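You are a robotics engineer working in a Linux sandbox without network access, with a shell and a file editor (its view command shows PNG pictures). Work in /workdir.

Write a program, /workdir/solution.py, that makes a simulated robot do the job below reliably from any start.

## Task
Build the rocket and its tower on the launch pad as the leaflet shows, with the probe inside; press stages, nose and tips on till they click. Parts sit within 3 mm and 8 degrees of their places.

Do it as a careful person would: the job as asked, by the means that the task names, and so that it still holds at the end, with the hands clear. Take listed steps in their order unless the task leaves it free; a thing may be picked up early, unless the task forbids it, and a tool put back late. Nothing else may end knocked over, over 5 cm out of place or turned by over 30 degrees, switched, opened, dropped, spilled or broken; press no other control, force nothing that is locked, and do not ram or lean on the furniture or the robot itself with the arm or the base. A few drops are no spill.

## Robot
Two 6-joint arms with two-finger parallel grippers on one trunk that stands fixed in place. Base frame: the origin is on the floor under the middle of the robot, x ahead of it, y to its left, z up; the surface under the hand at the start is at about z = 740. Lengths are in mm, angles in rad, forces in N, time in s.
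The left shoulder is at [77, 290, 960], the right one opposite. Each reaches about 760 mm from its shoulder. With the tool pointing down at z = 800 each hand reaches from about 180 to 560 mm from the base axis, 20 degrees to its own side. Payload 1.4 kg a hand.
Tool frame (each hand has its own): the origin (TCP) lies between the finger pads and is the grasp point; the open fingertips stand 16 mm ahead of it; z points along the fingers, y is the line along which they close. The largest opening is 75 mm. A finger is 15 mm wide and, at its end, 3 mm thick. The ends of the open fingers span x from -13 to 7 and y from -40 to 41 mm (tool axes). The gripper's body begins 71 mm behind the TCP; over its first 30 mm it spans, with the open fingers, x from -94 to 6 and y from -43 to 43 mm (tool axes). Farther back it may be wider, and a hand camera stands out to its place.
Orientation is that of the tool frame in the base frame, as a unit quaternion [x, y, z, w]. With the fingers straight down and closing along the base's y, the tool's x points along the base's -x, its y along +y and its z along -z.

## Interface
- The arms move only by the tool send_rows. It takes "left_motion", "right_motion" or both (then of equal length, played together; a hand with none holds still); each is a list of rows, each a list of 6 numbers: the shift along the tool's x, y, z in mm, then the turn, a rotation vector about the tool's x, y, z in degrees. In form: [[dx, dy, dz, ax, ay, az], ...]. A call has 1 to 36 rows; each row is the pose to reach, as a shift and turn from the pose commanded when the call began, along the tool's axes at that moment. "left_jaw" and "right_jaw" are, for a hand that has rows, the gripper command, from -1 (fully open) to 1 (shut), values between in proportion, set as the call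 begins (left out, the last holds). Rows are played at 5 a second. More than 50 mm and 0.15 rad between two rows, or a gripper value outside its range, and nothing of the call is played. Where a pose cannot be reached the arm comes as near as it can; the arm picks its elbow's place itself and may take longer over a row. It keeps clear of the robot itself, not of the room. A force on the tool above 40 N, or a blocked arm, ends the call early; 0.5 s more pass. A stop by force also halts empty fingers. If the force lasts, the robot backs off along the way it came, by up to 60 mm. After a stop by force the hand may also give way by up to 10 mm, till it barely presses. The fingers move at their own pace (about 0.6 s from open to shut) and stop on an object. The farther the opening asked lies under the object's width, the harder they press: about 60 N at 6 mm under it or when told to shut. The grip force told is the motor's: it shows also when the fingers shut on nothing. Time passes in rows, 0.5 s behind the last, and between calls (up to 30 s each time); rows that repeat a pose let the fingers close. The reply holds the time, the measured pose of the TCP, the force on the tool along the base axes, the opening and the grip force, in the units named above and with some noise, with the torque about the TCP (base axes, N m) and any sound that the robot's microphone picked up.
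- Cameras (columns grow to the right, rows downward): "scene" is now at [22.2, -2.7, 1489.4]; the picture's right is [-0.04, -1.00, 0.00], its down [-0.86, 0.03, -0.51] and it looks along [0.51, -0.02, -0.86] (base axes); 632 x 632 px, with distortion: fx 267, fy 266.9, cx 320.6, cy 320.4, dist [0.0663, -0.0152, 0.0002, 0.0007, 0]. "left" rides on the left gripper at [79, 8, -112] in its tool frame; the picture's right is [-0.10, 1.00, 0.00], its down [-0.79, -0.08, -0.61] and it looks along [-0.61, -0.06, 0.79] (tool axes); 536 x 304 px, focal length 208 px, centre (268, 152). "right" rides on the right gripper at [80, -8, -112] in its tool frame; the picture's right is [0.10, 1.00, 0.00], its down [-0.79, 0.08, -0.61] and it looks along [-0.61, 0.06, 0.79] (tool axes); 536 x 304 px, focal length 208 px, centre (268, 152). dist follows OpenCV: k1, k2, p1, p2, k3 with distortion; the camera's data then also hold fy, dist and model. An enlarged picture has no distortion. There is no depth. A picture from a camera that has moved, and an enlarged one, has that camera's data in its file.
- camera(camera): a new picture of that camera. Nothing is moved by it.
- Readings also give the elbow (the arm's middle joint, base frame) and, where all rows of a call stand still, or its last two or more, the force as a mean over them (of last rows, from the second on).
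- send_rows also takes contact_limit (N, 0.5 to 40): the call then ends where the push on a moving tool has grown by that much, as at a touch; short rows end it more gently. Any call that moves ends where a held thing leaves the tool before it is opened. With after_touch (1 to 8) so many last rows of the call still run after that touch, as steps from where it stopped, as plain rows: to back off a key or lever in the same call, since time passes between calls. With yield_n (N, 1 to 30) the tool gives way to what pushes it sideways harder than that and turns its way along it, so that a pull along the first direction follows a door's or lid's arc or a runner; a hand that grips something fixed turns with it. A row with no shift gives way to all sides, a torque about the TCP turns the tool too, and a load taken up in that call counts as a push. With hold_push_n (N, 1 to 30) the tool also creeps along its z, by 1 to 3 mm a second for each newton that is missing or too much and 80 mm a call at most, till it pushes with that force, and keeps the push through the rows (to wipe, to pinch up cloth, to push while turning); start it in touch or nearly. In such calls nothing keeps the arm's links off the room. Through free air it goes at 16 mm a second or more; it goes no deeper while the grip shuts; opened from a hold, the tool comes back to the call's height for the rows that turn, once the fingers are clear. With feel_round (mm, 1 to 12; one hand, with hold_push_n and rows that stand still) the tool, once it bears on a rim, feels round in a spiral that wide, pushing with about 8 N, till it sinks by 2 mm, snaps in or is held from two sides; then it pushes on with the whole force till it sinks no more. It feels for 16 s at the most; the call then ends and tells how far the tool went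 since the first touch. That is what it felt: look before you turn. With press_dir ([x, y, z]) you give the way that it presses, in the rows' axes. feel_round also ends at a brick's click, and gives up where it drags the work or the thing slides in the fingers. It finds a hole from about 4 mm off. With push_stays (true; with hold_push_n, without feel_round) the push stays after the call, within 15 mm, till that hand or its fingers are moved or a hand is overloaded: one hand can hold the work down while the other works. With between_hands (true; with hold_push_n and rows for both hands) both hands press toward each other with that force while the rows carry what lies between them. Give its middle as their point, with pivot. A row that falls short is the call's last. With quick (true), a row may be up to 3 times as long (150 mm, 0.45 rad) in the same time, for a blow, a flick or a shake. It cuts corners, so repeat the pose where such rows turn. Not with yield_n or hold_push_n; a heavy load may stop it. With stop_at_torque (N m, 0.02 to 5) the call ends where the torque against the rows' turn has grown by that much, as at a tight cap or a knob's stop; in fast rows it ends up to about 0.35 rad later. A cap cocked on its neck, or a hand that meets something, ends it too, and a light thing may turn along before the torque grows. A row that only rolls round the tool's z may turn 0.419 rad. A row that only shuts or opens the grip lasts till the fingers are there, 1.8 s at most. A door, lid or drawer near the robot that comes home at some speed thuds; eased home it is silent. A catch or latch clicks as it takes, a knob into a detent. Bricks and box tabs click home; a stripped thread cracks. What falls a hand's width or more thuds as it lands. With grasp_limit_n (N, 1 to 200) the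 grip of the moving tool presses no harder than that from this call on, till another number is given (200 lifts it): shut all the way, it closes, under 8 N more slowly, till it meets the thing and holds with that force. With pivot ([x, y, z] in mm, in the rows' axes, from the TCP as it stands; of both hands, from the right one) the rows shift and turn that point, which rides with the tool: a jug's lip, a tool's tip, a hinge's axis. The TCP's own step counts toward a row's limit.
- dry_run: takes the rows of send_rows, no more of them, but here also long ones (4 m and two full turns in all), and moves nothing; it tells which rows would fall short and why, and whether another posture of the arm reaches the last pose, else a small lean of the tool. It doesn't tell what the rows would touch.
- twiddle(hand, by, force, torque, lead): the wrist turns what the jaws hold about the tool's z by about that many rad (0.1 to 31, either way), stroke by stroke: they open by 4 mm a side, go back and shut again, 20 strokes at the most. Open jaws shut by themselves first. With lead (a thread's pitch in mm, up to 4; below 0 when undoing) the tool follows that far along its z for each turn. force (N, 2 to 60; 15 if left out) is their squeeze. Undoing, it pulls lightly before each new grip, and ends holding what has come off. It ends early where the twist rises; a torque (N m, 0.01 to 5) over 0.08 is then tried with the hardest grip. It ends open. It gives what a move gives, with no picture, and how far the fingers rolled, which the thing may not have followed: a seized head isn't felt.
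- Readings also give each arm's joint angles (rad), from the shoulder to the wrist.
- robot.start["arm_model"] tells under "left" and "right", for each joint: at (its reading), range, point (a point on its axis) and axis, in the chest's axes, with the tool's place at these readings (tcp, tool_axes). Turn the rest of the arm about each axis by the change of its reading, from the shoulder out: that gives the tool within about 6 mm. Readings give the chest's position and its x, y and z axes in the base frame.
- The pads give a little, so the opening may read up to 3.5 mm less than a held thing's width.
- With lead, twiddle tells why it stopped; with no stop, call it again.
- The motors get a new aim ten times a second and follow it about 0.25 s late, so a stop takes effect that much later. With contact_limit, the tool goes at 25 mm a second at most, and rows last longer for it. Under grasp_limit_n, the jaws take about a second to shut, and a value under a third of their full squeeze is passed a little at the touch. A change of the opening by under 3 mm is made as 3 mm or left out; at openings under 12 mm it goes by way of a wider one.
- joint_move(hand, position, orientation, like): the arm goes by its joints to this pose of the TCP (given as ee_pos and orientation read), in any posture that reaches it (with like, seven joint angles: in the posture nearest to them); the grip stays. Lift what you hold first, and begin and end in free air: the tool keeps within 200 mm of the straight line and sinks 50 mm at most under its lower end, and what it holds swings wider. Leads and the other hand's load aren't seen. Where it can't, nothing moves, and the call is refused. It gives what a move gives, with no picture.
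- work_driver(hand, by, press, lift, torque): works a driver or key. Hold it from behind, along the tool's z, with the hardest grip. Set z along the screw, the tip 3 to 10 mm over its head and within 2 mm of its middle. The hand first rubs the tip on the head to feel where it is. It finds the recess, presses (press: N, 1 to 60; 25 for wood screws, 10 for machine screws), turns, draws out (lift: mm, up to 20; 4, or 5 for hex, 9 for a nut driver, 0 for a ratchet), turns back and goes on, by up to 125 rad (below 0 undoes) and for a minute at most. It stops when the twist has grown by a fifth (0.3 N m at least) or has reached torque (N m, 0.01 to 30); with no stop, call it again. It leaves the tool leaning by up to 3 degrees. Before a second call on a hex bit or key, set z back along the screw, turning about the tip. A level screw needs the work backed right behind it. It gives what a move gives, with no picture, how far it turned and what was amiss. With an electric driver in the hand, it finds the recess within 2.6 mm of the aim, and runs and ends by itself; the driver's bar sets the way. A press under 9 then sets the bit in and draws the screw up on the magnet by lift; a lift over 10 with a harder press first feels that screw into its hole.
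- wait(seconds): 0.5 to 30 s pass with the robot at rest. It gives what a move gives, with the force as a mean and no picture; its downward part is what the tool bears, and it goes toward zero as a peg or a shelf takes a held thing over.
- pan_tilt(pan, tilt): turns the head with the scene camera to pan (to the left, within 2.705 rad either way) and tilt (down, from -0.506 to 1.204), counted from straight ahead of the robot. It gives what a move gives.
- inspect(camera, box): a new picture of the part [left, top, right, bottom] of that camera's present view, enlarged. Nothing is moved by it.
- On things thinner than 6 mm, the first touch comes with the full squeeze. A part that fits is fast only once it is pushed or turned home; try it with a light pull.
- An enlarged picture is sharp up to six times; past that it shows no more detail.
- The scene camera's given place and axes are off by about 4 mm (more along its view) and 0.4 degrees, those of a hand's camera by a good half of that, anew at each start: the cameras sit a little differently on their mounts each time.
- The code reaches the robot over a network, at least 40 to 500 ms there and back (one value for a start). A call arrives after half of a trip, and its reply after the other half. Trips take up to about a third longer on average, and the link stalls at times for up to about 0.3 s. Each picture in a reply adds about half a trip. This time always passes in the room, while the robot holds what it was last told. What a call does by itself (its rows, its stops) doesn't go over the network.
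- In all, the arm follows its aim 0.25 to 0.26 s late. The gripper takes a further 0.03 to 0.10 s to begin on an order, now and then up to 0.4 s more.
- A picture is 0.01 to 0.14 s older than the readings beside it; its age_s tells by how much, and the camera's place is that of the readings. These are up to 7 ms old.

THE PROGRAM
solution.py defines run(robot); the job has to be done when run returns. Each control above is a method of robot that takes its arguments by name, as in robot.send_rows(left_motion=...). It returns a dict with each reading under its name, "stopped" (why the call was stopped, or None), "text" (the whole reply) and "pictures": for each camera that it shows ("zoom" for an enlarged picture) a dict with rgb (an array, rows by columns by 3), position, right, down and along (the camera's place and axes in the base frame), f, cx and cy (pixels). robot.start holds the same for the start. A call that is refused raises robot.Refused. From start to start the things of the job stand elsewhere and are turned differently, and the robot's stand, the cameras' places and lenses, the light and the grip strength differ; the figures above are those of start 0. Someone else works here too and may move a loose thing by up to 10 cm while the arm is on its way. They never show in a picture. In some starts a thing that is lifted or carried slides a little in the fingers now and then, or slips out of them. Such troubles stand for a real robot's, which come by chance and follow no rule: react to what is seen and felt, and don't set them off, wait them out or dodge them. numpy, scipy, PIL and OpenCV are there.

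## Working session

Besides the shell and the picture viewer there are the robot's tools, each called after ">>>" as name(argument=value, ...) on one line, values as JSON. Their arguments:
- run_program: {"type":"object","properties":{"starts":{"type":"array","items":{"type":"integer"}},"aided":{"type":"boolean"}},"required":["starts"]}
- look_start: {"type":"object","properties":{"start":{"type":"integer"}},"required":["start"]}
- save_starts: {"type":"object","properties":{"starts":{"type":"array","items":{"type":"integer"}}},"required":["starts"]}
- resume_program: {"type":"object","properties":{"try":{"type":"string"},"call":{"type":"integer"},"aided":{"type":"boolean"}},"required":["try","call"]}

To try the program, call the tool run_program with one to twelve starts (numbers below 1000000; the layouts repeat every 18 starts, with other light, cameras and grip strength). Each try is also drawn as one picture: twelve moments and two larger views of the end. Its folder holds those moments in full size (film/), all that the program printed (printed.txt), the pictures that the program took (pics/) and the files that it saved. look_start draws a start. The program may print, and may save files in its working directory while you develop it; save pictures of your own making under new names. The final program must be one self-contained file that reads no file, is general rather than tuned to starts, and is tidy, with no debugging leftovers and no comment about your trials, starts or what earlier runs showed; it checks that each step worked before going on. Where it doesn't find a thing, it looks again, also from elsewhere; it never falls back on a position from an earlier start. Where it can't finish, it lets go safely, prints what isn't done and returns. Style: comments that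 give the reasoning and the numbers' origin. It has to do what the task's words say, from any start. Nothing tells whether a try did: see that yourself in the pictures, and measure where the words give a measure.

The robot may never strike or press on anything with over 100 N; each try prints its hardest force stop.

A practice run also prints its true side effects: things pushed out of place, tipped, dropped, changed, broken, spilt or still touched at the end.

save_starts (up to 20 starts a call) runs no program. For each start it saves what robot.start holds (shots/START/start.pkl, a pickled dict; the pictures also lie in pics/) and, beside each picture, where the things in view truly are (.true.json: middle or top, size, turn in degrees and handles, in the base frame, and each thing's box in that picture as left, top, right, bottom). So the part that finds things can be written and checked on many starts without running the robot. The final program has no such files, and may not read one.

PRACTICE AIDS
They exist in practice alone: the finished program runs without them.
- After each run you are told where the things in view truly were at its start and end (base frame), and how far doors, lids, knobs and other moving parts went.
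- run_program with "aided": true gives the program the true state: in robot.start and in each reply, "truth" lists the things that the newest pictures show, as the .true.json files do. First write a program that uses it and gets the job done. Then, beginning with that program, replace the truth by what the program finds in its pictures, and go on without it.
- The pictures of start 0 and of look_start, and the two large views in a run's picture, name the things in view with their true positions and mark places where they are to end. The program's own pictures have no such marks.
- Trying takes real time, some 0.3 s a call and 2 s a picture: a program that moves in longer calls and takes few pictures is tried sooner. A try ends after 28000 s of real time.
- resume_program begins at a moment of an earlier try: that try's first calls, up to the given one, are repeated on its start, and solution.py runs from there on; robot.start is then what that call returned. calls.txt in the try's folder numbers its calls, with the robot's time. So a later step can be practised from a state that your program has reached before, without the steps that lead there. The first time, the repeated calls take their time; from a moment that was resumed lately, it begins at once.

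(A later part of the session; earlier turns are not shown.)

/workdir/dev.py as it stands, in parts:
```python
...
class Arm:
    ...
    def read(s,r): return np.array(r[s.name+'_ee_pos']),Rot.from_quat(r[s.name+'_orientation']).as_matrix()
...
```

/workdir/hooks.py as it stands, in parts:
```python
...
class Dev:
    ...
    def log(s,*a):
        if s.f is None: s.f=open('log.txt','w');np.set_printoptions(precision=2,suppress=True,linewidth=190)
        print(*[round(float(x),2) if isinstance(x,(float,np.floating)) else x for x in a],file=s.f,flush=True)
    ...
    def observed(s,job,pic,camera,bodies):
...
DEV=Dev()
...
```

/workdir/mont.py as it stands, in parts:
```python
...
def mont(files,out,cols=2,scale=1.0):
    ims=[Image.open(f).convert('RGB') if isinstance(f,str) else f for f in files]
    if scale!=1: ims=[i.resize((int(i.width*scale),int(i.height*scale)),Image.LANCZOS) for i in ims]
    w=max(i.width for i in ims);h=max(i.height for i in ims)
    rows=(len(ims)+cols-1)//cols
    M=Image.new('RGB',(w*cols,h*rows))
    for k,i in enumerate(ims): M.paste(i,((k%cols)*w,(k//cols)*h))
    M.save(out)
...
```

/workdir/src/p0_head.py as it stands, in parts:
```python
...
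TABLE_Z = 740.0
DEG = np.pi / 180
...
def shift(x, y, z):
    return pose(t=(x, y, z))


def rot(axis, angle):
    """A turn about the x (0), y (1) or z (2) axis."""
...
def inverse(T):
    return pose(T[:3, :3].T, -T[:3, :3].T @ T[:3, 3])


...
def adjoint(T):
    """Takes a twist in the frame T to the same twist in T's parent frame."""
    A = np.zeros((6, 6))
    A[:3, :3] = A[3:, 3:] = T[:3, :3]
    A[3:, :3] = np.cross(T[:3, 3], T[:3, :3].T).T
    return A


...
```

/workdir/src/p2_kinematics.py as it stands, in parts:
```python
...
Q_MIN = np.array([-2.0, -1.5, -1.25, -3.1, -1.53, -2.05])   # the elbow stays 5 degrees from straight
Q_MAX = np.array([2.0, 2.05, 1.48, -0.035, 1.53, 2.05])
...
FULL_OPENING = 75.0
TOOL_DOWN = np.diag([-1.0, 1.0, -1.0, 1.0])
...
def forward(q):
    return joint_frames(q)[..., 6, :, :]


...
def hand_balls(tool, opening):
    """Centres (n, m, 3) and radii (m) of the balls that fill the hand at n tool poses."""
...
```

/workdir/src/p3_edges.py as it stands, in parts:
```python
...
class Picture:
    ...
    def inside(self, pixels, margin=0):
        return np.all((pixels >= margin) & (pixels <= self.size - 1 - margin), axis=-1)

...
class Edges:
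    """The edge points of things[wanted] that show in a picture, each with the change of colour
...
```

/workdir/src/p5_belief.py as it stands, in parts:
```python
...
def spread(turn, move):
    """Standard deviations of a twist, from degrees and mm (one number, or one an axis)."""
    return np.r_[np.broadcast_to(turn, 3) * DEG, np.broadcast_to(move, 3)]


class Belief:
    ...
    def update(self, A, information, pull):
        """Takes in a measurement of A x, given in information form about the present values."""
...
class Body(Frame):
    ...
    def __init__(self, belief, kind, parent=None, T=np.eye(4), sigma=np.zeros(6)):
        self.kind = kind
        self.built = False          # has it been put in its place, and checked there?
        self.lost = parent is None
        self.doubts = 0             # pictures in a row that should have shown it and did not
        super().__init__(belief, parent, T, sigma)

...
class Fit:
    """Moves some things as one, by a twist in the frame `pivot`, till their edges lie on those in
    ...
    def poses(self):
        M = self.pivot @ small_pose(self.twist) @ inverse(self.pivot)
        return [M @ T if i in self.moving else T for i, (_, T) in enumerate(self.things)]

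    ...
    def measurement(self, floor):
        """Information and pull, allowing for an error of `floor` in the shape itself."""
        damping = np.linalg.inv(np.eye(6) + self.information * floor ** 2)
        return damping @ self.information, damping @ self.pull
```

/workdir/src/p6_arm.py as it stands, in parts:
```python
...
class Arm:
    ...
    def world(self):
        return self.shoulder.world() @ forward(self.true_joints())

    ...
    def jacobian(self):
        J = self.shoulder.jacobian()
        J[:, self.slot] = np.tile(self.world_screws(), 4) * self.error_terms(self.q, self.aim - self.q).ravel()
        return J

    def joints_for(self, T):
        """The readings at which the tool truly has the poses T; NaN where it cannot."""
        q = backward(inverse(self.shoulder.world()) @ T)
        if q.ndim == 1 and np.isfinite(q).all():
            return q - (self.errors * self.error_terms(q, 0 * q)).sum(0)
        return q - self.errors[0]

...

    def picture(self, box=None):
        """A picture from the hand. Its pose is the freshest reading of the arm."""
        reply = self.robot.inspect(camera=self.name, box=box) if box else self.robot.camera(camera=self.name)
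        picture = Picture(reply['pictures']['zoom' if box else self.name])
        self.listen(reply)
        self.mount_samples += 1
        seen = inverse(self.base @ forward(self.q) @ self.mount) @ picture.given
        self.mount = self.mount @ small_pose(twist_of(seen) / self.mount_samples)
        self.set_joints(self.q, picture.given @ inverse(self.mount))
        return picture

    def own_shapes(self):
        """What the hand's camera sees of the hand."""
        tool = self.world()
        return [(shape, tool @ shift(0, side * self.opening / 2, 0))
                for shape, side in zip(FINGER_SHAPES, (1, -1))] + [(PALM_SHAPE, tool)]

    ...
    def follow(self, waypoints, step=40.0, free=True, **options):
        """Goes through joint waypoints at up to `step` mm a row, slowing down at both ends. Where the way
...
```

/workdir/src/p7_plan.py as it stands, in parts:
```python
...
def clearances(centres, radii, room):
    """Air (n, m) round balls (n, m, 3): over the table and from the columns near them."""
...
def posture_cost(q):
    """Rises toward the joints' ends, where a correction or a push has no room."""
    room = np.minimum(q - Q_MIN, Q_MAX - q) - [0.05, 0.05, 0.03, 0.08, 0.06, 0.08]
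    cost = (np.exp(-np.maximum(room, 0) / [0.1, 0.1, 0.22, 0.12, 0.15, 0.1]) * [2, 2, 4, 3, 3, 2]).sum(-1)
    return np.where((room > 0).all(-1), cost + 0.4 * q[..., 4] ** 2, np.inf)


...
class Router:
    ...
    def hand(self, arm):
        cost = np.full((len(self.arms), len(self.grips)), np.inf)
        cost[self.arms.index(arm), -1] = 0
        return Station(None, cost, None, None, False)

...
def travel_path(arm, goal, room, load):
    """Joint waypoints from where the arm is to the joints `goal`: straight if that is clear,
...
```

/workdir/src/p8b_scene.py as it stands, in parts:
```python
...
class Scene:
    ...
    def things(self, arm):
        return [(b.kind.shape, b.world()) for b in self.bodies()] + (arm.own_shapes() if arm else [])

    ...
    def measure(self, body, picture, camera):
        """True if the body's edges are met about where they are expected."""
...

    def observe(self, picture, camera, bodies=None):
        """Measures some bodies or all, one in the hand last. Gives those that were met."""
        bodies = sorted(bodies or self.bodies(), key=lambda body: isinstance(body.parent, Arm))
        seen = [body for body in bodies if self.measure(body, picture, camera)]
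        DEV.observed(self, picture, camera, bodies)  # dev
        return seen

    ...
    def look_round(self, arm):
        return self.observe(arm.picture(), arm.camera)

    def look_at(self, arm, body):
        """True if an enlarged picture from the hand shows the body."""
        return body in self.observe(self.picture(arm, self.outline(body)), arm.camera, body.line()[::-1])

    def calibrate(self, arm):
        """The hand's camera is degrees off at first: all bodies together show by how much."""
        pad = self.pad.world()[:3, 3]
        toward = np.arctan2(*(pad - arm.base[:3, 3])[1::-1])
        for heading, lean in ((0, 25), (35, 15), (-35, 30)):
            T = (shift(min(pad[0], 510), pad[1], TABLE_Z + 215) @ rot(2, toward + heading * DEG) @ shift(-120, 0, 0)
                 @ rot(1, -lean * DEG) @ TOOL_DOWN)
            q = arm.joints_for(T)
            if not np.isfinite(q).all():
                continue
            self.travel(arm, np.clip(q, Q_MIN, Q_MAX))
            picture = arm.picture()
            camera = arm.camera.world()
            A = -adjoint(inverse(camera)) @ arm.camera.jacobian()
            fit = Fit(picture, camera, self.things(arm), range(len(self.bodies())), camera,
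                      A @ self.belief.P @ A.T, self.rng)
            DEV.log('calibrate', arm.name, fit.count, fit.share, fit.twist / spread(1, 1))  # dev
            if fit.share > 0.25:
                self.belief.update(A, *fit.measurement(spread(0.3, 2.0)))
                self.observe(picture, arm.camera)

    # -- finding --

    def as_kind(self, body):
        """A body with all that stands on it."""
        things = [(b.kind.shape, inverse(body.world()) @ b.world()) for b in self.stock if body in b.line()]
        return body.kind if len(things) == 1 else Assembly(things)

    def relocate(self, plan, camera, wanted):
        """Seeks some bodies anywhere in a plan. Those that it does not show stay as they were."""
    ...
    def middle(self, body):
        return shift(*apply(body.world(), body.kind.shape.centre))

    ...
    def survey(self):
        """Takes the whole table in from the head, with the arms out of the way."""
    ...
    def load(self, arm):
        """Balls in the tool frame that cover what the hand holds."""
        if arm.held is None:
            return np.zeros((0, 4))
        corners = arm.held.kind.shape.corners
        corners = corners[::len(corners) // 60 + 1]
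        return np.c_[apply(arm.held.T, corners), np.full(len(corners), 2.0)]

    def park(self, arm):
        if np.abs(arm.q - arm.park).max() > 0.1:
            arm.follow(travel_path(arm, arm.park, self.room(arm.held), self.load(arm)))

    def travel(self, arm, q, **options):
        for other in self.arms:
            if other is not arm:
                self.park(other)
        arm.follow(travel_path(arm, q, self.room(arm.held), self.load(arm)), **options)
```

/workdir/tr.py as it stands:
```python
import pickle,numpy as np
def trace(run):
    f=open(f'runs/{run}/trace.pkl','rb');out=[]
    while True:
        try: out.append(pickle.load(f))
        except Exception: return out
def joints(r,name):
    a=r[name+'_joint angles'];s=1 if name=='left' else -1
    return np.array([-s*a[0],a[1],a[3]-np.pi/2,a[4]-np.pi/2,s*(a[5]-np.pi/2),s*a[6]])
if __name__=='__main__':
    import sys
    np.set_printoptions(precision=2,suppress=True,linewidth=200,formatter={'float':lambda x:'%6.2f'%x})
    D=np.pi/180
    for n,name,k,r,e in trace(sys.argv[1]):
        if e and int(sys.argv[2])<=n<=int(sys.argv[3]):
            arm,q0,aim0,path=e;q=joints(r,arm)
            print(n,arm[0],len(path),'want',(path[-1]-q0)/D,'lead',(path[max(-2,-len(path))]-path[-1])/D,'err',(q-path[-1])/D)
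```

```bash
cd /workdir && grep -v "found\|pic \|calib\|hover" runs/016_start0/log.txt | cut -c1-170 | head -90; sed -n '/== step 9 deliver/,$p' runs/017_start3/log.txt | grep -v hover | head -22 | cut -c1-170
```

```text
t 48
probe 30
   lean 30.0 lowest 5.26 36 cam 63.3 tips 5.27 pinch [ 599.4  -521.44  754.57] F [-4.2, 1.1, -0.6] [-0.05, -0.06, 0.02]
   lean 29.67 lowest -0.12 0 cam 58.7 tips -0.12 pinch [ 598.16 -521.42  749.18] F [0.5, -0.4, 1.2] [-0.02, -0.05, 0.02]
   lean 29.71 lowest 0.05 0 cam 58.77 tips 0.05 pinch [ 598.3  -521.58  749.35] F [0.9, 0.5, 3.5] [0.01, 0.03, 0.0]
   lean 29.72 lowest -0.08 0 cam 58.61 tips -0.08 pinch [ 598.25 -521.6   749.22] F [-0.1, 0.3, 5.3] [0.02, 0.04, -0.03]
   lean 29.73 lowest -0.51 0 cam 58.16 tips -0.51 pinch [ 598.34 -521.37  748.79] F [-1.3, -0.3, 7.2] [0.0, 0.0, 0.01]
   lean 29.69 lowest -1.16 36 cam 57.61 tips -1.16 pinch [ 598.26 -521.38  748.13] F [-7.1, 1.8, 9.3] [0.01, 0.03, -0.01]
probe 57
   lean 57.27 lowest 17.07 92 cam 17.07 tips 29.05 pinch [ 599.85 -523.55  778.49] F [-2.1, 2.1, 6.1] [0.27, 0.87, -0.1]
   lean 58.47 lowest 16.82 92 cam 16.82 tips 32.02 pinch [ 606.26 -524.94  781.43] F [-1.4, -0.6, 8.4] [0.43, 1.29, -0.07]
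   lean 58.63 lowest 16.12 92 cam 16.12 tips 31.75 pinch [ 606.03 -525.96  781.15] F [-5.4, 1.8, 13.5] [0.69, 2.05, -0.12]
   lean 58.94 lowest 16.03 92 cam 16.03 tips 32.5 pinch [ 607.04 -525.95  781.89] F [-5.8, 2.5, 14.4] [0.76, 2.16, -0.26]
   lean 59.75 lowest 15.28 92 cam 15.28 tips 33.92 pinch [ 608.7  -527.17  783.28] F [-7.5, 3.9, 17.3] [0.92, 2.63, -0.15]
   lean 61.89 lowest 15.08 92 cam 15.08 tips 39.48 pinch [ 618.95 -530.24  788.78] F [-4.2, 2.3, 17.3] [0.92, 2.6, -0.14]
probe 66
   lean 66.06 lowest 6.87 92 cam 6.87 tips 42.48 pinch [ 601.49 -520.85  791.57] F [0.4, 1.1, -0.7] [0.01, 0.02, -0.01]
   lean 65.94 lowest 0.05 92 cam 0.05 tips 35.33 pinch [ 599.69 -520.27  784.44] F [0.4, -0.5, -0.4] [0.01, 0.0, 0.01]
   lean 66.17 lowest -3.05 92 cam -3.05 tips 32.83 pinch [ 600.6  -521.67  781.92] F [0.4, -0.2, 0.1] [0.03, 0.06, 0.03]
   lean 66.66 lowest -4.96 92 cam -4.96 tips 32.24 pinch [ 602.05 -520.54  781.31] F [-0.3, 0.3, 3.7] [0.33, 0.76, 0.0]
   lean 66.87 lowest -5.36 92 cam -5.36 tips 32.41 pinch [ 603.06 -522.42  781.47] F [-2.6, 1.9, 9.5] [0.62, 1.52, -0.01]
   lean 66.81 lowest -5.8 92 cam -5.8 tips 31.8 pinch [ 603.75 -521.51  780.86] F [-5.6, 1.8, 12.3] [0.88, 2.21, -0.01]
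probe 78
   lean 78.39 lowest 5.56 92 cam 5.56 tips 73.45 pinch [ 599.37 -520.25  821.79] F [-1.1, -1.1, -0.8] [-0.06, -0.09, 0.0]
   lean 79.59 lowest 5.92 92 cam 5.92 tips 76.84 pinch [ 603.94 -520.88  825.09] F [1.0, -0.3, -0.8] [-0.01, -0.03, 0.02]
   lean 78.03 lowest -3.14 92 cam -3.14 tips 63.82 pinch [ 600.07 -521.    812.19] F [-0.9, 0.4, 1.6] [0.15, 0.38, -0.05]
   lean 78.69 lowest -3.25 92 cam -3.25 tips 65.37 pinch [ 602.3  -520.15  813.69] F [-1.5, 0.3, 4.3] [0.28, 0.63, 0.0]
   lean 79.67 lowest -3.53 92 cam -3.53 tips 67.59 pinch [ 603.99 -522.39  815.83] F [-3.4, 2.0, 9.0] [0.59, 1.45, -0.1]
   lean 80.58 lowest -3.95 92 cam -3.95 tips 69.44 pinch [ 606.26 -523.15  817.61] F [-5.5, 2.7, 11.7] [0.84, 2.0, -0.1]
probe 88
   lean 88.6 lowest 8.11 92 cam 8.11 tips 101.0 pinch [ 601.47 -521.45  848.48] F [-0.4, 0.2, 0.4] [0.04, -0.02, -0.04]
   lean 89.47 lowest 4.37 92 cam 4.37 tips 99.29 pinch [ 601.73 -520.18  846.69] F [-1.2, 0.0, 2.2] [0.02, 0.18, 0.02]
   lean 89.81 lowest 4.08 92 cam 4.08 tips 99.79 pinch [ 604.04 -522.89  847.16] F [0.8, 0.0, 2.6] [0.16, 0.44, -0.06]
   lean 91.66 lowest 2.68 92 cam 2.68 tips 102.62 pinch [ 604.56 -521.47  849.81] F [-1.3, -0.1, 3.5] [0.12, 0.41, 0.05]
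   lean 92.08 lowest 2.38 92 cam 2.38 tips 103.29 pinch [ 607.68 -524.36  850.44] F [-0.9, 0.3, 5.3] [0.21, 0.65, -0.07]
   lean 91.34 lowest -2.79 92 cam -2.79 tips 96.44 pinch [ 605.52 -521.87  843.66] F [-5.5, 1.8, 9.9] [0.64, 1.61, 0.0]
press 600 40
   5 True [2.3, -0.9, 5.1] [-0.07  0.05  0.12 -0.01 -0.06 -0.  ] offset 34.58 [0.07 1.92 1.07 1.83 0.05 0.01]
   10 True [-1.5, -0.2, 12.1] [-0.08  0.17  0.23 -0.14 -0.07  0.  ] offset 68.42 [0.08 3.77 2.16 3.77 0.06 0.  ]
   14 True [-3.2, 0.5, 15.3] [-0.05  0.2   0.38 -0.25 -0.11 -0.01] offset 95.06 [0.04 5.3  2.96 5.32 0.09 0.02]
   18 True [-3.7, 1.7, 20.0] [-0.14  0.24  0.61 -0.52 -0.07 -0.03] offset 121.19 [0.14 6.83 3.67 7.03 0.06 0.04]
   21 True [-5.0, 2.5, 23.2] [-0.2   0.22  1.04 -0.85 -0.07 -0.06] offset 139.31 [0.19 8.02 3.95 8.44 0.05 0.07]
   24 True [-6.2, 1.8, 25.8] [-0.05  0.15  1.52 -1.06 -0.14 -0.1 ] offset 156.33 [0.04 9.24 4.15 9.72 0.11 0.12]
    !! stopped in row 6 (right hand): the arm was blocked (hand on something outside); the commanded pose is now the measured one
   27 False [-2.9, 0.2, 4.4] [-0.12 -0.4   1.4  -1.94 -0.11  0.  ] offset 2.81 [-0.04  0.15  0.14  0.03 -0.   -0.03]
press 420 25
   5 True [0.2, -0.2, 5.2] [-0.05 -0.    0.06  0.07 -0.   -0.09] offset 19.21 [ 0.04  1.37  0.79  0.86 -0.    0.09]
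   10 True [-0.6, 0.4, 9.2] [ 0.04  0.11  0.05  0.11 -0.1  -0.13] offset 37.99 [-0.05  2.62  1.63  1.75  0.09  0.13]
   14 True [-0.6, -0.2, 16.0] [-0.02  0.1   0.2  -0.   -0.14 -0.09] offset 52.69 [0.01 3.72 2.15 2.58 0.15 0.09]
   18 True [-0.6, -0.1, 19.8] [-0.02  0.14  0.29 -0.13 -0.01 -0.1 ] offset 67.39 [0.01 4.76 2.72 3.44 0.04 0.1 ]
   21 True [-0.9, 1.1, 21.5] [ 0.02  0.17  0.36 -0.18 -0.06 -0.13] offset 78.19 [-0.04  5.54  3.15  4.04  0.04  0.13]
   24 True [-1.9, 1.9, 24.2] [-0.06  0.16  0.6  -0.26 -0.06 -0.17] offset 87.71 [0.05 6.36 3.39 4.66 0.05 0.18]
   27 True [-2.3, 0.7, 26.6] [-0.03  0.42  0.81 -0.21 -0.05 -0.12] offset 94.75 [0.02 6.89 3.66 5.1  0.04 0.13]
   30 True [-2.4, 1.5, 29.6] [-0.02  0.79  0.88 -0.29 -0.1  -0.16] offset 101.42 [0.01 7.27 4.01 5.54 0.08 0.17]
   33 True [-4.1, 1.5, 31.3] [-0.01  0.85  0.91 -0.15 -0.07 -0.17] offset 109.84 [-0.01  7.98  4.39  5.78  0.08  0.18]
   36 True [-2.7, 1.0, 35.3] [-0.13  0.86  1.   -0.27 -0.05 -0.12] offset 119.5 [0.11 8.75 4.76 6.31 0.04 0.13]
   39 True [-3.5, 1.7, 36.9] [-0.1   0.89  1.   -0.18 -0.08 -0.13] offset 129.33 [0.08 9.51 5.22 6.74 0.06 0.13]
end 145
== step 9 deliver tip right cost 0.27 lean 29 at [534. -39. 840.] seat short 0 t 494
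      pic 102 padd:135/0.77/0.7 finn:16/0.25/0.1 finn:48/0.75/0.2 finn:43/0.83/0.2 taill:187/0.79/0.6 boosr:72/0.78/0.2 boosr:103/0.89/0.2 boosr:109/0.76/0.3 lowek:111/0.
      pic 103 padd:185/0.62/0.8 finn:72/0.17/0.3 finn:82/0.89/0.4 taill:118/0.64/0.7 boosr:15/0.80/0.1 boosr:202/0.87/0.3 boosr:71/0.85/0.5 tipp:68/0.87/0.2
      pic 104 padd:118/0.67/0.8 finn:68/0.09/0.1 finn:79/0.78/0.5 taill:110/0.67/0.2 boosr:21/0.76/0.0 boosr:178/0.81/0.5 boosr:64/0.85/0.6 tipp:68/0.87/0.1
      pic 105 padd:123/0.67/0.2 finn:68/0.08/0.1 finn:79/0.83/0.5 taill:116/0.68/0.5 boosr:21/0.52/0.1 boosr:177/0.82/0.5 boosr:67/0.85/0.4 tipp:68/0.87/0.1
      pic 106 padd:121/0.66/0.9 finn:68/0.08/0.2 finn:79/0.74/0.4 taill:116/0.66/0.4 boosr:21/0.76/0.1 boosr:178/0.84/0.5 boosr:64/0.85/0.5 tipp:68/0.87/0.1
      pic 107 padd:120/0.67/0.3 finn:68/0.08/0.1 finn:79/0.79/0.5 taill:114/0.67/0.3 boosr:21/0.57/0.0 boosr:177/0.85/0.4 boosr:63/0.84/0.5 tipp:67/0.88/0.1
      pic 108 padd:120/0.67/0.9 finn:68/0.08/0.1 finn:77/0.75/0.2 taill:115/0.64/0.4 boosr:19/0.58/0.0 boosr:178/0.83/0.2 boosr:65/0.86/0.5 tipp:67/0.88/0.1
    landed [0.34 0.21 7.88] [ 0.32  0.57 -0.51] F [1.1, 1.0, 1.4]
    slide 4 [0.05 0.68 6.15] [ 0.43  0.64 -0.43] F [1.5, 1.9, 5.1]
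    slide 4 [-0.38  2.02  5.93] [ 0.48  0.57 -0.3 ] F [1.7, 1.7, 6.2]
    slide 6 [-0.65  2.38  5.34] [ 0.44  0.55 -0.15] F [0.2, 1.1, 7.8]
    slide 8 [-0.48  1.66  4.26] [ 0.45  0.61 -0.31] F [-0.7, -0.6, 9.9]
    slide 11 [-0.55  1.47  3.18] [ 0.48  0.53 -0.29] F [-0.5, 0.6, 14.3]
      pic 109 padd:91/0.66/1.1 finn:63/0.04/0.0 finn:76/0.41/0.2 taill:120/0.66/0.6 boosr:22/0.50/0.1 boosr:140/0.58/0.3 boosr:58/0.81/0.6 tipp:67/0.88/0.2
    slid [1.12 0.7  6.08] [ 0.58  0.13 -0.4 ] F [-2.5, -0.6, 2.7]
      pic 110 padd:115/0.66/0.9 finn:66/0.06/0.1 finn:77/0.52/0.6 taill:119/0.67/0.4 boosr:23/0.52/0.1 boosr:160/0.73/0.1 boosr:63/0.85/0.3 tipp:67/0.88/0.1
      pic 111 padd:117/0.68/0.8 finn:66/0.08/0.1 finn:76/0.43/0.5 taill:120/0.64/0.2 boosr:21/0.43/0.1 boosr:176/0.76/0.1 boosr:65/0.87/0.3 tipp:68/0.84/0.1
    landed [0.26 1.25 7.72] [ 0.44  0.24 -1.06] F [-4.1, -2.6, -0.8]
    slide 4 [-0.4   1.89  6.77] [ 0.44  0.34 -0.97] F [0.1, -0.6, 5.2]
    slide 6 [-0.55  2.02  4.92] [ 0.32  0.22 -0.9 ] F [1.2, 1.0, 7.7]
    slide 6 [-0.44  1.91  4.89] [ 0.35  0.21 -0.92] F [1.5, 0.1, 8.5]
```

```bash
cd /workdir && grep -l snap runs/*/log.txt runs/*/printed.txt; for f in $(grep -l snap runs/*/log.txt runs/*/printed.txt); do echo $f; grep -B7 -A4 snap $f | cut -c1-190; done | head -70; cat mont.py | head -20
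```

```text
runs/012_start0/log.txt
runs/012_start0/log.txt
      pic 66 pad:491/0.66/0.7 tail:155/0.34/0.3 boost:96/0.95/0.5 boost:153/0.21/0.3 fin:18/0.43/0.2 tip:67/0.82/0.1
    level [0.69 0.17 6.28] [-0.32 -0.23  0.61] F [1.6, 1.2, 9.3] []
   force 10
      pic 67 pad:476/0.35/0.8 tail:171/0.22/0.4 boost:95/0.49/0.7 boost:150/0.35/0.6 fin:15/0.14/0.1 tip:67/0.79/0.0
    level [-0.06  0.08  5.31] [-0.48 -0.11  0.63] F [-0.5, -0.1, 12.0] []
   force 15
      pic 68 pad:376/0.21/0.4 tail:177/0.44/3.5 boost:82/0.11/0.4 boost:135/0.60/2.5 tip:67/0.87/0.1
    level [-0.76 -0.99  0.67] [-0.64 -0.02  0.73] F [-0.9, -2.3, 14.1] ['heard: snap']
   force 20
      pic 69 pad:377/0.11/0.9 tail:178/0.25/0.2 boost:77/0.01/0.1 boost:107/0.31/0.2 tip:67/0.85/0.1
    level [-0.7  -1.58 -0.25] [-0.62  0.15  0.68] F [-1.0, -0.3, 19.6] []
   force 28
--
      pic 84 pad:70/0.59/1.1 tail:118/0.15/0.5 lower:450/0.78/0.3 boost:163/0.42/0.6 boost:168/0.33/0.7 boost:145/0.31/0.9 fin:92/0.00/0.0 tip:31/0.26/0.0
    level [ 0.23 -0.26 -1.4 ] [-0.07  0.09 -0.79] F [2.1, -0.1, 10.7] []
   force 15
      pic 85 pad:69/0.58/0.6 tail:156/0.07/0.1 lower:449/0.78/0.2 boost:163/0.06/0.1 boost:168/0.05/0.1 boost:145/0.01/0.0 fin:94/0.00/0.0 tip:30/0.17/0.1
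    level [ 0.59 -0.86 -2.8 ] [-0.14  0.15 -0.85] F [1.2, -1.7, 15.3] []
   force 20
      pic 86 pad:68/0.01/0.0 tail:154/0.02/0.0 lower:447/0.76/0.2 boost:156/0.05/0.1 boost:168/0.04/0.0 boost:143/0.00/0.0 fin:97/0.00/0.0 tip:24/0.00/0.0
    level [ 0.03 -3.75 -6.46] [-0.66  0.44 -0.76] F [0.8, 0.6, 20.9] ['heard: snap']
   force 28
      pic 87 pad:70/0.97/1.2 tail:219/0.58/0.3 lower:452/0.77/0.2 boost:163/0.87/1.1 boost:168/0.86/0.4 boost:146/0.74/0.8 fin:92/0.50/0.4 tip:33/0.97/0.2
    level [ 1.28 -0.05 -0.45] [-0.18 -0.27 -0.56] F [-0.7, 0.6, 4.0] ['stops so far: 1', 'stopped in row 4 (left hand): the arm was blocked; the commanded pose is now the measured one']
      pic 88 pad:85/0.98/1.3 tail:54/0.85/0.3 lower:447/0.90/0.4 boost:109/0.94/0.6 boost:111/0.93/0.2 boost:127/0.82/0.4 fin:61/0.81/0.6 tip:51/0.96/0.5
import sys
from PIL import Image
def mont(files,out,cols=2,scale=1.0):
    ims=[Image.open(f).convert('RGB') if isinstance(f,str) else f for f in files]
    if scale!=1: ims=[i.resize((int(i.width*scale),int(i.height*scale)),Image.LANCZOS) for i in ims]
    w=max(i.width for i in ims);h=max(i.height for i in ims)
    rows=(len(ims)+cols-1)//cols
    M=Image.new('RGB',(w*cols,h*rows))
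    for k,i in enumerate(ims): M.paste(i,((k%cols)*w,(k//cols)*h))
    M.save(out)
if __name__=='__main__':
    mont(sys.argv[4:],sys.argv[1],int(sys.argv[2]),float(sys.argv[3]))
```

View /workdir/runs/017_start3/ov/109.jpg

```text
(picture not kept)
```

```bash
cd /workdir && ls runs/017_start3/film; cat runs/017_start3/printed.txt | head; grep -n "pic" runs/017_start3/log.txt | sed -n 60,72p | cut -c1-260; grep -n "stopped in row" -B4 -A3 runs/017_start3/log.txt | cut -c1-330
```

```text
00_0s.png
01_44s.png
02_87s.png
03_112s.png
04_144s.png
05_209s.png
06_259s.png
07_360s.png
08_454s.png
09_567s.png
10_778s.png
11_856s.png
Setback: the right arm was stopped on its way
Setback: the tip does not go in
Setback: the tip does not go in
Setback: the tip does not go in
Setback: no way is found to fit the fin
Setback: no way is found to fit the fin
Setback: no way is found to fit the fin
Setback: no way is found to fit the fin
Setback: no way is found to fit the fin
Setback: no way is found to fit the fin
169:      pic 54 finn:36/0.82/0.6
172:      pic 55 padd:230/0.83/0.6 finn:63/0.87/0.3 finn:65/0.79/0.3 taill:309/0.86/0.4 boosr:72/0.94/0.3 uppek:97/0.80/0.2 probe:22/0.90/0.1 nosee:66/0.89/0.2 tower:52/0.83/0.3 towem:220/0.49/0.2 finn:25/0.83/0.0
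173:      pic 56 padd:305/0.82/1.0 finn:60/0.69/0.2 finn:61/0.70/0.2 taill:298/0.87/0.6 finn:41/0.81/0.2
175:      pic 57 padd:295/0.81/1.4 finn:58/0.79/0.1 finn:52/0.63/0.3 taill:266/0.82/0.5 finn:41/0.68/0.3
180:      pic 58 padd:285/0.80/0.8 finn:58/0.60/0.3 finn:53/0.61/0.1 taill:270/0.79/0.4 finn:41/0.73/0.3
191:      pic 59 padd:465/0.76/0.9 finn:86/0.68/0.6 finn:72/0.63/0.9 taill:173/0.98/0.6 finn:35/0.86/0.4
193:      pic 60 padd:337/0.84/2.3 taill:416/0.89/1.1 finn:121/0.75/0.5
195:== step 5 pick booster right cost 0.47 lean 30 at [ 419. -265.  804.] seat short 0 t 306
196:      pic 61 padd:122/0.60/1.0 rackk:18/0.90/0.5 finn:60/0.66/0.2 finn:53/0.69/0.2 finn:28/0.71/0.1 finn:14/0.86/0.2 taill:184/0.81/0.6 boosr:20/0.93/0.2 boosr:158/0.93/0.3 boosr:150/0.95/0.6 boosr:51/0.64/0.1 tipp:21/0.95/0.6 tipp:16/1.00/0.3 towem:200/0.
197:      pic 62 boosr:234/0.77/1.6
199:      pic 63 boosr:258/0.74/0.9
204:      pic 64 padd:149/0.95/0.3 finn:48/0.44/0.1 finn:40/0.95/0.1 taill:68/0.79/0.6 boosr:117/0.93/0.2 lowek:96/0.81/0.1 collr:14/1.00/0.2 uppek:54/0.79/0.2 probe:57/0.96/0.4 nosee:65/0.87/0.2 tower:40/0.93/0.1 boosr:146/0.77/0.4
206:      pic 65 padd:191/0.82/0.9 finn:17/0.20/0.1 finn:25/0.69/0.6 finn:40/0.49/0.1 finn:53/0.82/0.2 taill:218/0.74/1.1 boosr:111/0.92/0.2 lowek:87/0.60/0.0 uppek:17/0.94/0.0 probe:85/0.86/0.5 nosee:60/0.91/0.0 tower:28/1.00/0.2 boosr:133/0.80/0.1
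198-  gripped 22.7 after 1 [-0.22 -0.23  0.07  0.01  0.19 -1.27]
199-      pic 63 boosr:258/0.74/0.9
200-  lifted True [ 0.03  1.05 -0.02 -0.17  0.03  0.44] 22.7
201-== step 5 deliver booster right cost 0.24 lean 31 at [535. -39. 818.] seat short 0 t 314
202:    !! stopped in row 17 (right hand): the force on the tool passed its limit at 40 N (the readings are from after the stop); the commanded pose is now the measured one
203-!! SETBACK the right arm was stopped on its way
204-      pic 64 padd:149/0.95/0.3 finn:48/0.44/0.1 finn:40/0.95/0.1 taill:68/0.79/0.6 boosr:117/0.93/0.2 lowek:96/0.81/0.1 collr:14/1.00/0.2 uppek:54/0.79/0.2 probe:57/0.96/0.4 nosee:65/0.87/0.2 tower:40/0.93/0.1 boosr:146/0.77/0.4
205-== step 5 deliver booster right cost 0.25 lean 31 at [536. -39. 818.] seat short 0 t 321
```

```bash
cd /workdir && python3 mont.py tmp/m.png 2 1 runs/017_start3/ov/064.jpg runs/017_start3/ov/065.jpg runs/017_start3/ov/066.jpg runs/017_start3/ov/102.jpg; grep -n "" runs/017_start3/calls.txt | sed -n 1,3p; python3 -c "
from PIL import Image
print(Image.open('/workdir/runs/017_start3/film.png').size, Image.open('/workdir/runs/017_start3/film/07_360s.png').size)"
```

```text
1:1 3.6 s send_rows
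2:2 7.6 s send_rows
3:3 8.8 s pan_tilt
(1280, 1000) (640, 400)
```

View /workdir/tmp/m.png

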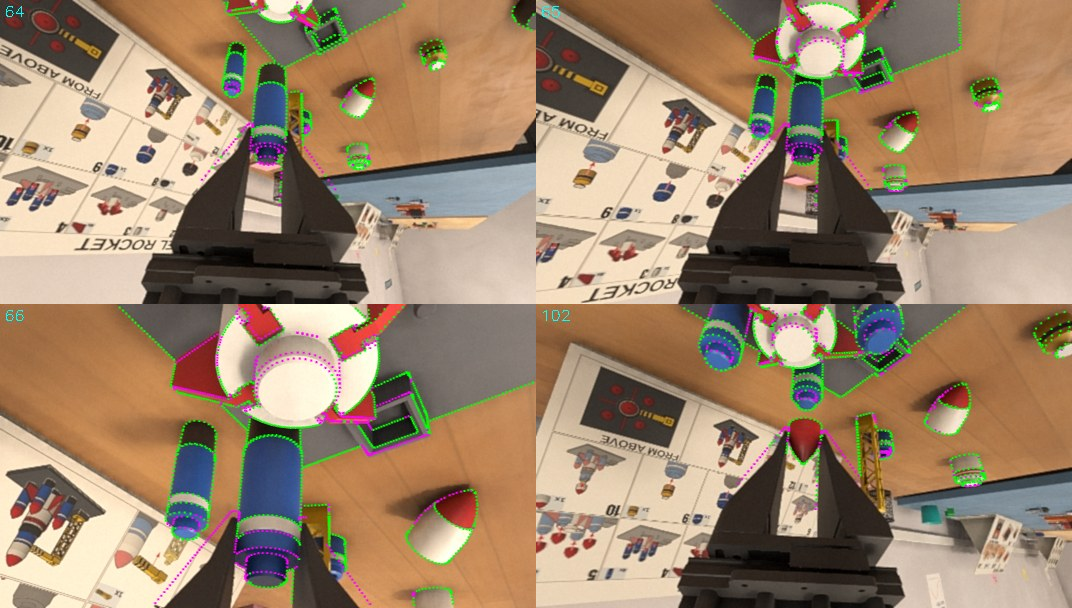

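```bash
cd /workdir && sed -n '/== step 1 deliver/,$p' runs/017_start2/log.txt | grep -v "hover\|slide" | cut -c1-200 | head -24
```

```text
== step 1 deliver fin right cost 2.86 lean 38 at [599. -25. 801.] seat short 12 t 136
      pic 19 padd:85/0.87/1.2 taill:168/0.83/0.8 boosr:108/0.94/0.2 tower:93/0.85/0.5 finn:72/0.75/0.2
      pic 20 padd:161/0.92/0.9 taill:310/0.81/0.5 finn:96/0.58/0.2
      pic 21 padd:222/0.91/0.8 taill:363/0.76/1.6 finn:83/0.67/0.1
      pic 22 padd:196/0.96/0.9 taill:364/0.76/1.0 finn:87/0.66/0.2
    landed [-1.02 -0.18 39.12] [-0.2  -0.09 -0.97] F [2.2, 1.7, 0.5]
      pic 23 padd:174/0.92/0.8 taill:410/0.35/0.7 finn:35/0.38/0.2
    slid [-1.48 -1.31 11.94] [-0.47  0.3  -1.13] F [-3.5, -2.7, -0.3]
      pic 24 padd:55/0.96/0.5 taill:347/0.67/2.6
!! SETBACK the fin is not where it was let go
      pic 25 padd:36/1.00/0.5 finn:36/0.86/1.1 taill:17/0.70/0.3 boosr:72/0.92/0.2 tower:68/0.79/0.3
!! SETBACK no way is found to fit the fin
      pic 26 padd:59/0.83/1.0 finn:36/0.53/0.3 taill:53/0.44/0.6 boosr:87/0.92/1.2 tower:94/0.44/0.3
!! SETBACK no way is found to fit the fin
      pic 27 padd:60/0.83/0.2 finn:36/0.63/0.1 taill:56/0.60/0.3 boosr:88/0.90/0.3 tower:94/0.46/0.2
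!! SETBACK no way is found to fit the fin
      pic 28 padd:61/0.92/0.1 finn:36/0.75/0.2 taill:54/0.63/0.2 boosr:88/0.90/0.1 tower:94/0.45/0.3
!! SETBACK no way is found to fit the fin
      pic 29 padd:61/0.98/0.2 finn:36/0.83/0.2 taill:54/0.72/0.2 boosr:88/0.90/0.1 tower:96/0.47/0.2
!! SETBACK no way is found to fit the fin
      pic 30 padd:61/0.93/0.5 finn:36/0.81/0.1 taill:54/0.68/0.2 boosr:88/0.92/0.1 tower:96/0.47/0.1
!! SETBACK no way is found to fit the fin
      pic 31 padd:61/0.97/0.4 finn:36/0.81/0.1 taill:53/0.74/0.2 boosr:87/0.92/0.1 tower:97/0.48/0.1
!! SETBACK no way is found to fit the fin
```

```bash
cd /workdir && python3 mont.py tmp/m.png 2 1 runs/017_start2/ov/02[2-5].jpg
```

```text
(no output)
```

View /workdir/tmp/m.png

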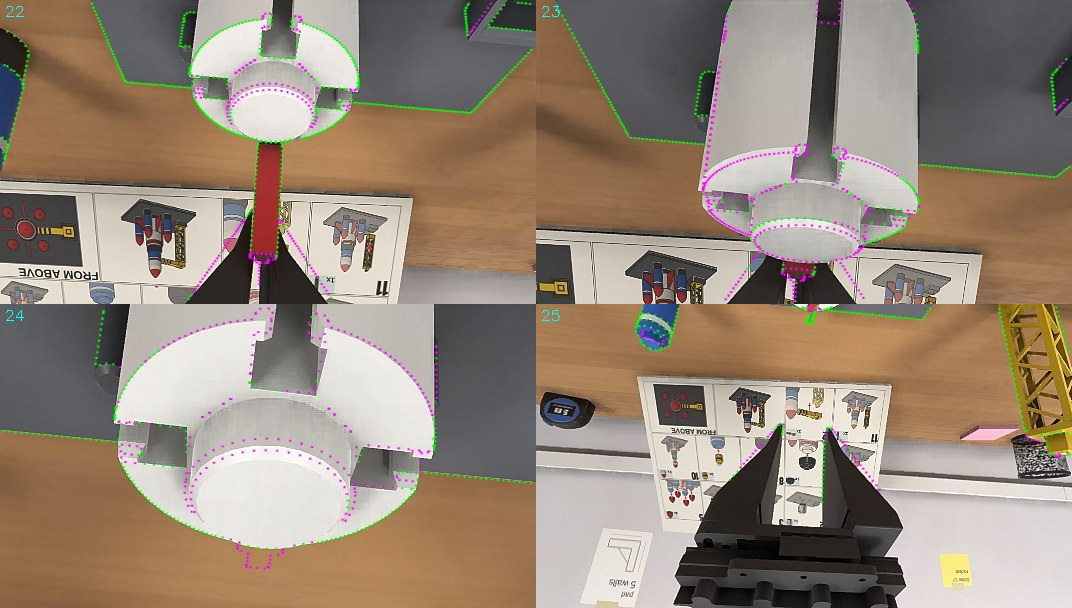

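```bash
cd /workdir && python3 -c "
from tr import *
T=trace('018_start1')
for n,name,k,r,e in T[76:78]:
    print(n,name,r.get('truth',[])[:3])
"; cat truth.py | head -40; cat tools.py | head -60; ls runs/018_start1/pics | wc -l; ls runs/018_start1/pics | sed -n 30,44p
```

```text
77 inspect [{'name': 'rocket tail', 'centre': [460.0, -69.0, 787.0], 'size': [48.0, 48.0, 68.0], 'yaw': 90.0, 'tilt': 0, 'foot_top_z': [753.0, 821.0]}, {'name': 'rocket fin', 'centre': [251.0, -31.0, 791.0], 'size': [46.0, 8.0, 40.0], 'yaw': 5.0, 'tilt': 2, 'foot_top_z': [770.0, 811.0]}, {'name': 'rocket fin', 'centre': [258.0, -67.0, 766.0], 'size': [46.0, 8.0, 40.0], 'yaw': 4.0, 'tilt': 0, 'foot_top_z': [746.0, 785.0]}]
78 send_rows [{'name': 'rocket tail', 'centre': [460.0, -69.0, 787.0], 'size': [48.0, 48.0, 68.0], 'yaw': 90.0, 'tilt': 0, 'foot_top_z': [753.0, 821.0]}, {'name': 'rocket fin', 'centre': [382.0, -128.0, 1085.0], 'size': [46.0, 8.0, 40.0], 'yaw': 0.0, 'tilt': 10, 'foot_top_z': [1062.0, 1109.0]}, {'name': 'rocket fin', 'centre': [258.0, -67.0, 766.0], 'size': [46.0, 8.0, 40.0], 'yaw': 4.0, 'tilt': 0, 'foot_top_z': [746.0, 785.0]}]
import json,pickle
def truth(i):
    out,st=pickle.load(open(f'/workdir/tiles/{i}.pkl','rb'))
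    th={}
    for t in [st['truth']]+[t for _,t in out]:
        for x in (t['things'] if isinstance(t,dict) else t): th[(x['name'],*x['centre'])]=x
    return list(th.values())
import json, glob, numpy as np, cv2
from PIL import Image
def load(path):
    path=path[:-4] if path.endswith('.png') else path
    c=json.load(open(path+'.json'))
    c={k:(np.array(v,float) if isinstance(v,list) else v) for k,v in c.items()}
    c['rgb']=np.array(Image.open(path+'.png').convert('RGB'))
    return c
def back(c,u,v,z):
    d=c['along']+c['right']*(u-c['cx'])/c['f']+c['down']*(v-c['cy'])/c['f']
    return c['position']+d*(z-c['position'][2])/d[2]
82
018_left.png
020_left.json
020_left.png
023_left.json
023_left.png
027_right.json
027_right.png
030_right.json
030_right.png
033_right.json
033_right.png
038_left.json
038_left.png
040_zoom.json
040_zoom.png
```

```bash
cd /workdir && python3 - <<'EOF'
from PIL import Image
from mont import mont
mont(['runs/017_start3/ov/%03d.jpg'%k for k in (60,54,42,58)],'tmp/m.png',2,1.5)
EOF
```

```text
(no output)
```

View /workdir/tmp/m.png

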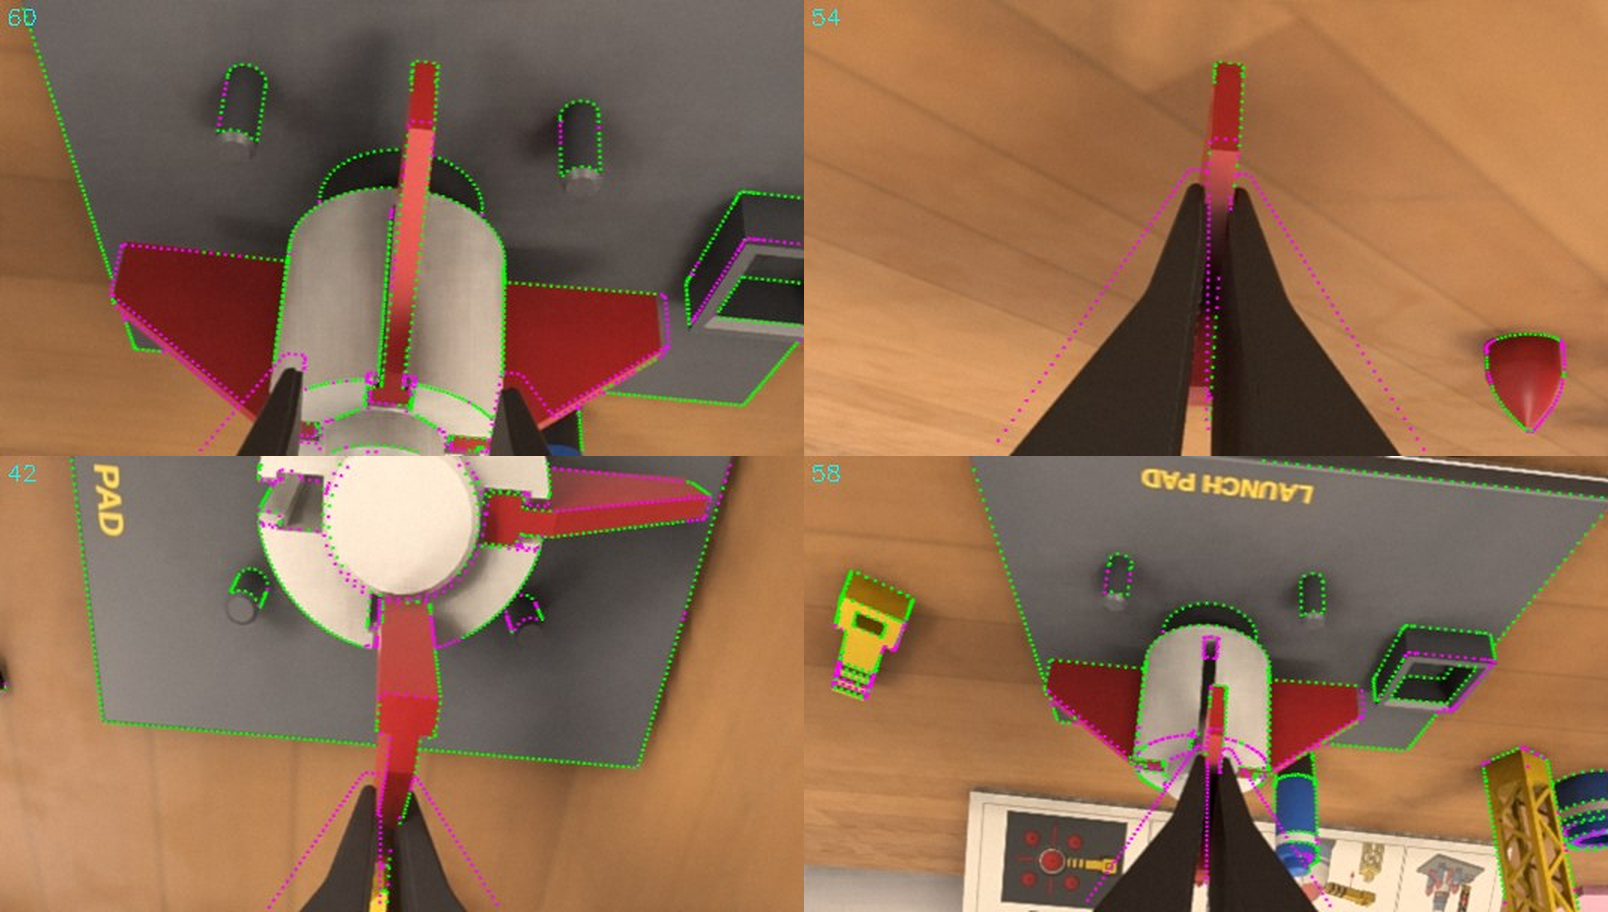

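```bash
cd /workdir && cat > ed.py <<'EOF'
def sub(path, old, new, count=1):
    s=open(path).read()
    assert s.count(old)>=1, (path, old)
    open(path,'w').write(s.replace(old,new,count))
def between(path, start, end, new):
    s=open(path).read()
    a=s.index(start);b=s.index(end,a) if end else len(s)
    open(path,'w').write(s[:a]+new+s[b:])
EOF
python3 - <<'EOF'
from ed import *
P='src/p7_plan.py'
sub(P,"[2] > min(q[2], -0.9) - 0.1 and back < 300:","[2] > Q_MIN[2] + up / 1000 and back < 300:")
sub(P,'''    # Going straight up or down is safe however little air there is: only the way across is at risk.
    ups, downs = climb(arm, arm.q), climb(arm, goal)
    leave, arrive = (np.cumsum(2 + 0.1 * survey(way)[1]) for way in (ups, downs))
''','''    def climbing(way):
        """Going straight up or down is safe however little air there is."""
        places = forward(way)[:, :2, 3]
        return np.cumsum(2 + np.clip(np.linalg.norm(places - places[0], axis=1) / 10, 0.05, 1) * survey(way)[1])

    ups, downs = climb(arm, arm.q), climb(arm, goal)
    leave, arrive = climbing(ups), climbing(downs)
''')
P='src/p8b_scene.py'
sub(P,"arm.follow(travel_path(arm, arm.park, self.room(arm.held), self.load(arm)))","arm.follow(*travel_path(arm, arm.park, self.room(arm.held), self.load(arm)))")
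sub(P,"arm.follow(travel_path(arm, q, self.room(arm.held), self.load(arm)), **options)","arm.follow(*travel_path(arm, q, self.room(arm.held), self.load(arm)), **options)")
between(P,"    def observe(self","    def picture(self",'''    def orient(self, picture, arm, floor):
        """Fits all bodies but one in the hand as a whole: that tells the camera's error more surely than any
        one of them. `floor` allows for the errors of their own poses. True if enough of them was met."""
        camera = arm.camera.world()
        A = adjoint(inverse(camera)) @ (self.pad.jacobian() - arm.camera.jacobian())
        moving = [i for i, body in enumerate(self.bodies()) if body is not arm.held]
        fit = Fit(picture, camera, self.things(arm), moving, camera, A @ self.belief.P @ A.T, self.rng)
        DEV.log('      orient', fit.count, fit.share, fit.twist / spread(1, 1))  # dev
        if fit.share > 0.3:
            self.belief.update(A, *fit.measurement(floor))
        return fit.share > 0.3

    def observe(self, picture, camera, bodies=None):
        """Measures some bodies or all, one in the hand last. Gives those that were met."""
        bodies = sorted(bodies or self.bodies(), key=lambda body: isinstance(body.parent, Arm))
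        seen = [body for body in bodies if self.measure(body, picture, camera)]
        DEV.observed(self, picture, camera, bodies)  # dev
        return seen

''')
between(P,"    def calibrate(self","    # -- finding --",'''    def viewpoints(self, body):
        """Free poses of the hands over a body, as (arm, joints), those that show most of its edges first."""
        centre, room, found = self.middle(body)[:3, 3], self.room(), []
        index = self.bodies().index(body)
        for arm, heading, lean, ahead, up in itertools.product(self.arms, (-50, -15, 15, 50), (0, 20, 40),
                                                               (-40, 20, 70), (70, 140)):
            toward = np.arctan2(*(centre - arm.base[:3, 3])[1::-1]) + heading * DEG
            T = shift(*centre) @ rot(2, toward) @ shift(ahead, 0, up) @ rot(1, -lean * DEG) @ TOOL_DOWN
            q = arm.joints_for(T)
            if (np.isfinite(posture_cost(q)) and frame_air(arm, q[None]) > 10
                    and clearances(*hand_balls(T[None], FULL_OPENING), room).min() > 20):
                edges = Edges(arm.view, T @ arm.camera.T, self.things(None) + arm.own_shapes(T), [index], 0)
                found.append((arm.view.inside(edges.pixel, 15).sum() / (100 + up), arm, q))
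        return [(arm, q) for merit, arm, q in sorted(found, key=lambda option: -option[0]) if merit > 0.08]

    def look_for(self, body):
        """True if a body shows from one of the three best viewpoints that are well apart."""
        views = self.viewpoints(body)
        for _ in range(3):
            if views:
                arm, q = views[0]
                self.travel(arm, q)
                self.look_round(arm)
                if self.look_at(arm, body):
                    return True
                views = [view for view in views if view[0] is not arm or np.abs(view[1] - q).max() > 0.5]
        return False

    def calibrate(self, arm):
        """The hand's camera is degrees off at first: three views of the table show by how much."""
        pad = self.pad.world()[:3, 3]
        toward = np.arctan2(*(pad - arm.base[:3, 3])[1::-1])
        for heading, lean in ((0, 25), (35, 15), (-35, 30)):
            T = (shift(min(pad[0], 510), pad[1], TABLE_Z + 215) @ rot(2, toward + heading * DEG) @ shift(-120, 0, 0)
                 @ rot(1, -lean * DEG) @ TOOL_DOWN)
            q = arm.joints_for(T)
            if np.isfinite(q).all():
                self.travel(arm, np.clip(q, Q_MIN, Q_MAX))
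                picture = arm.picture()
                if self.orient(picture, arm, spread(0.3, 2.0)):
                    self.observe(picture, arm.camera)

''')
sub(P,"(arm.own_shapes() if arm else [])","(arm.own_shapes(arm.world()) if arm else [])")
sub('src/p6_arm.py','''    def own_shapes(self):
        """What the hand's camera sees of the hand."""
        tool = self.world()
''','''    def own_shapes(self, tool):
        """What the hand's camera sees of the hand."""
''')
sub('src/p5_belief.py',"        self.lost = parent is None\n","        self.clicked = False\n        self.lost = parent is None\n")
EOF
```

```text
(no output)
```

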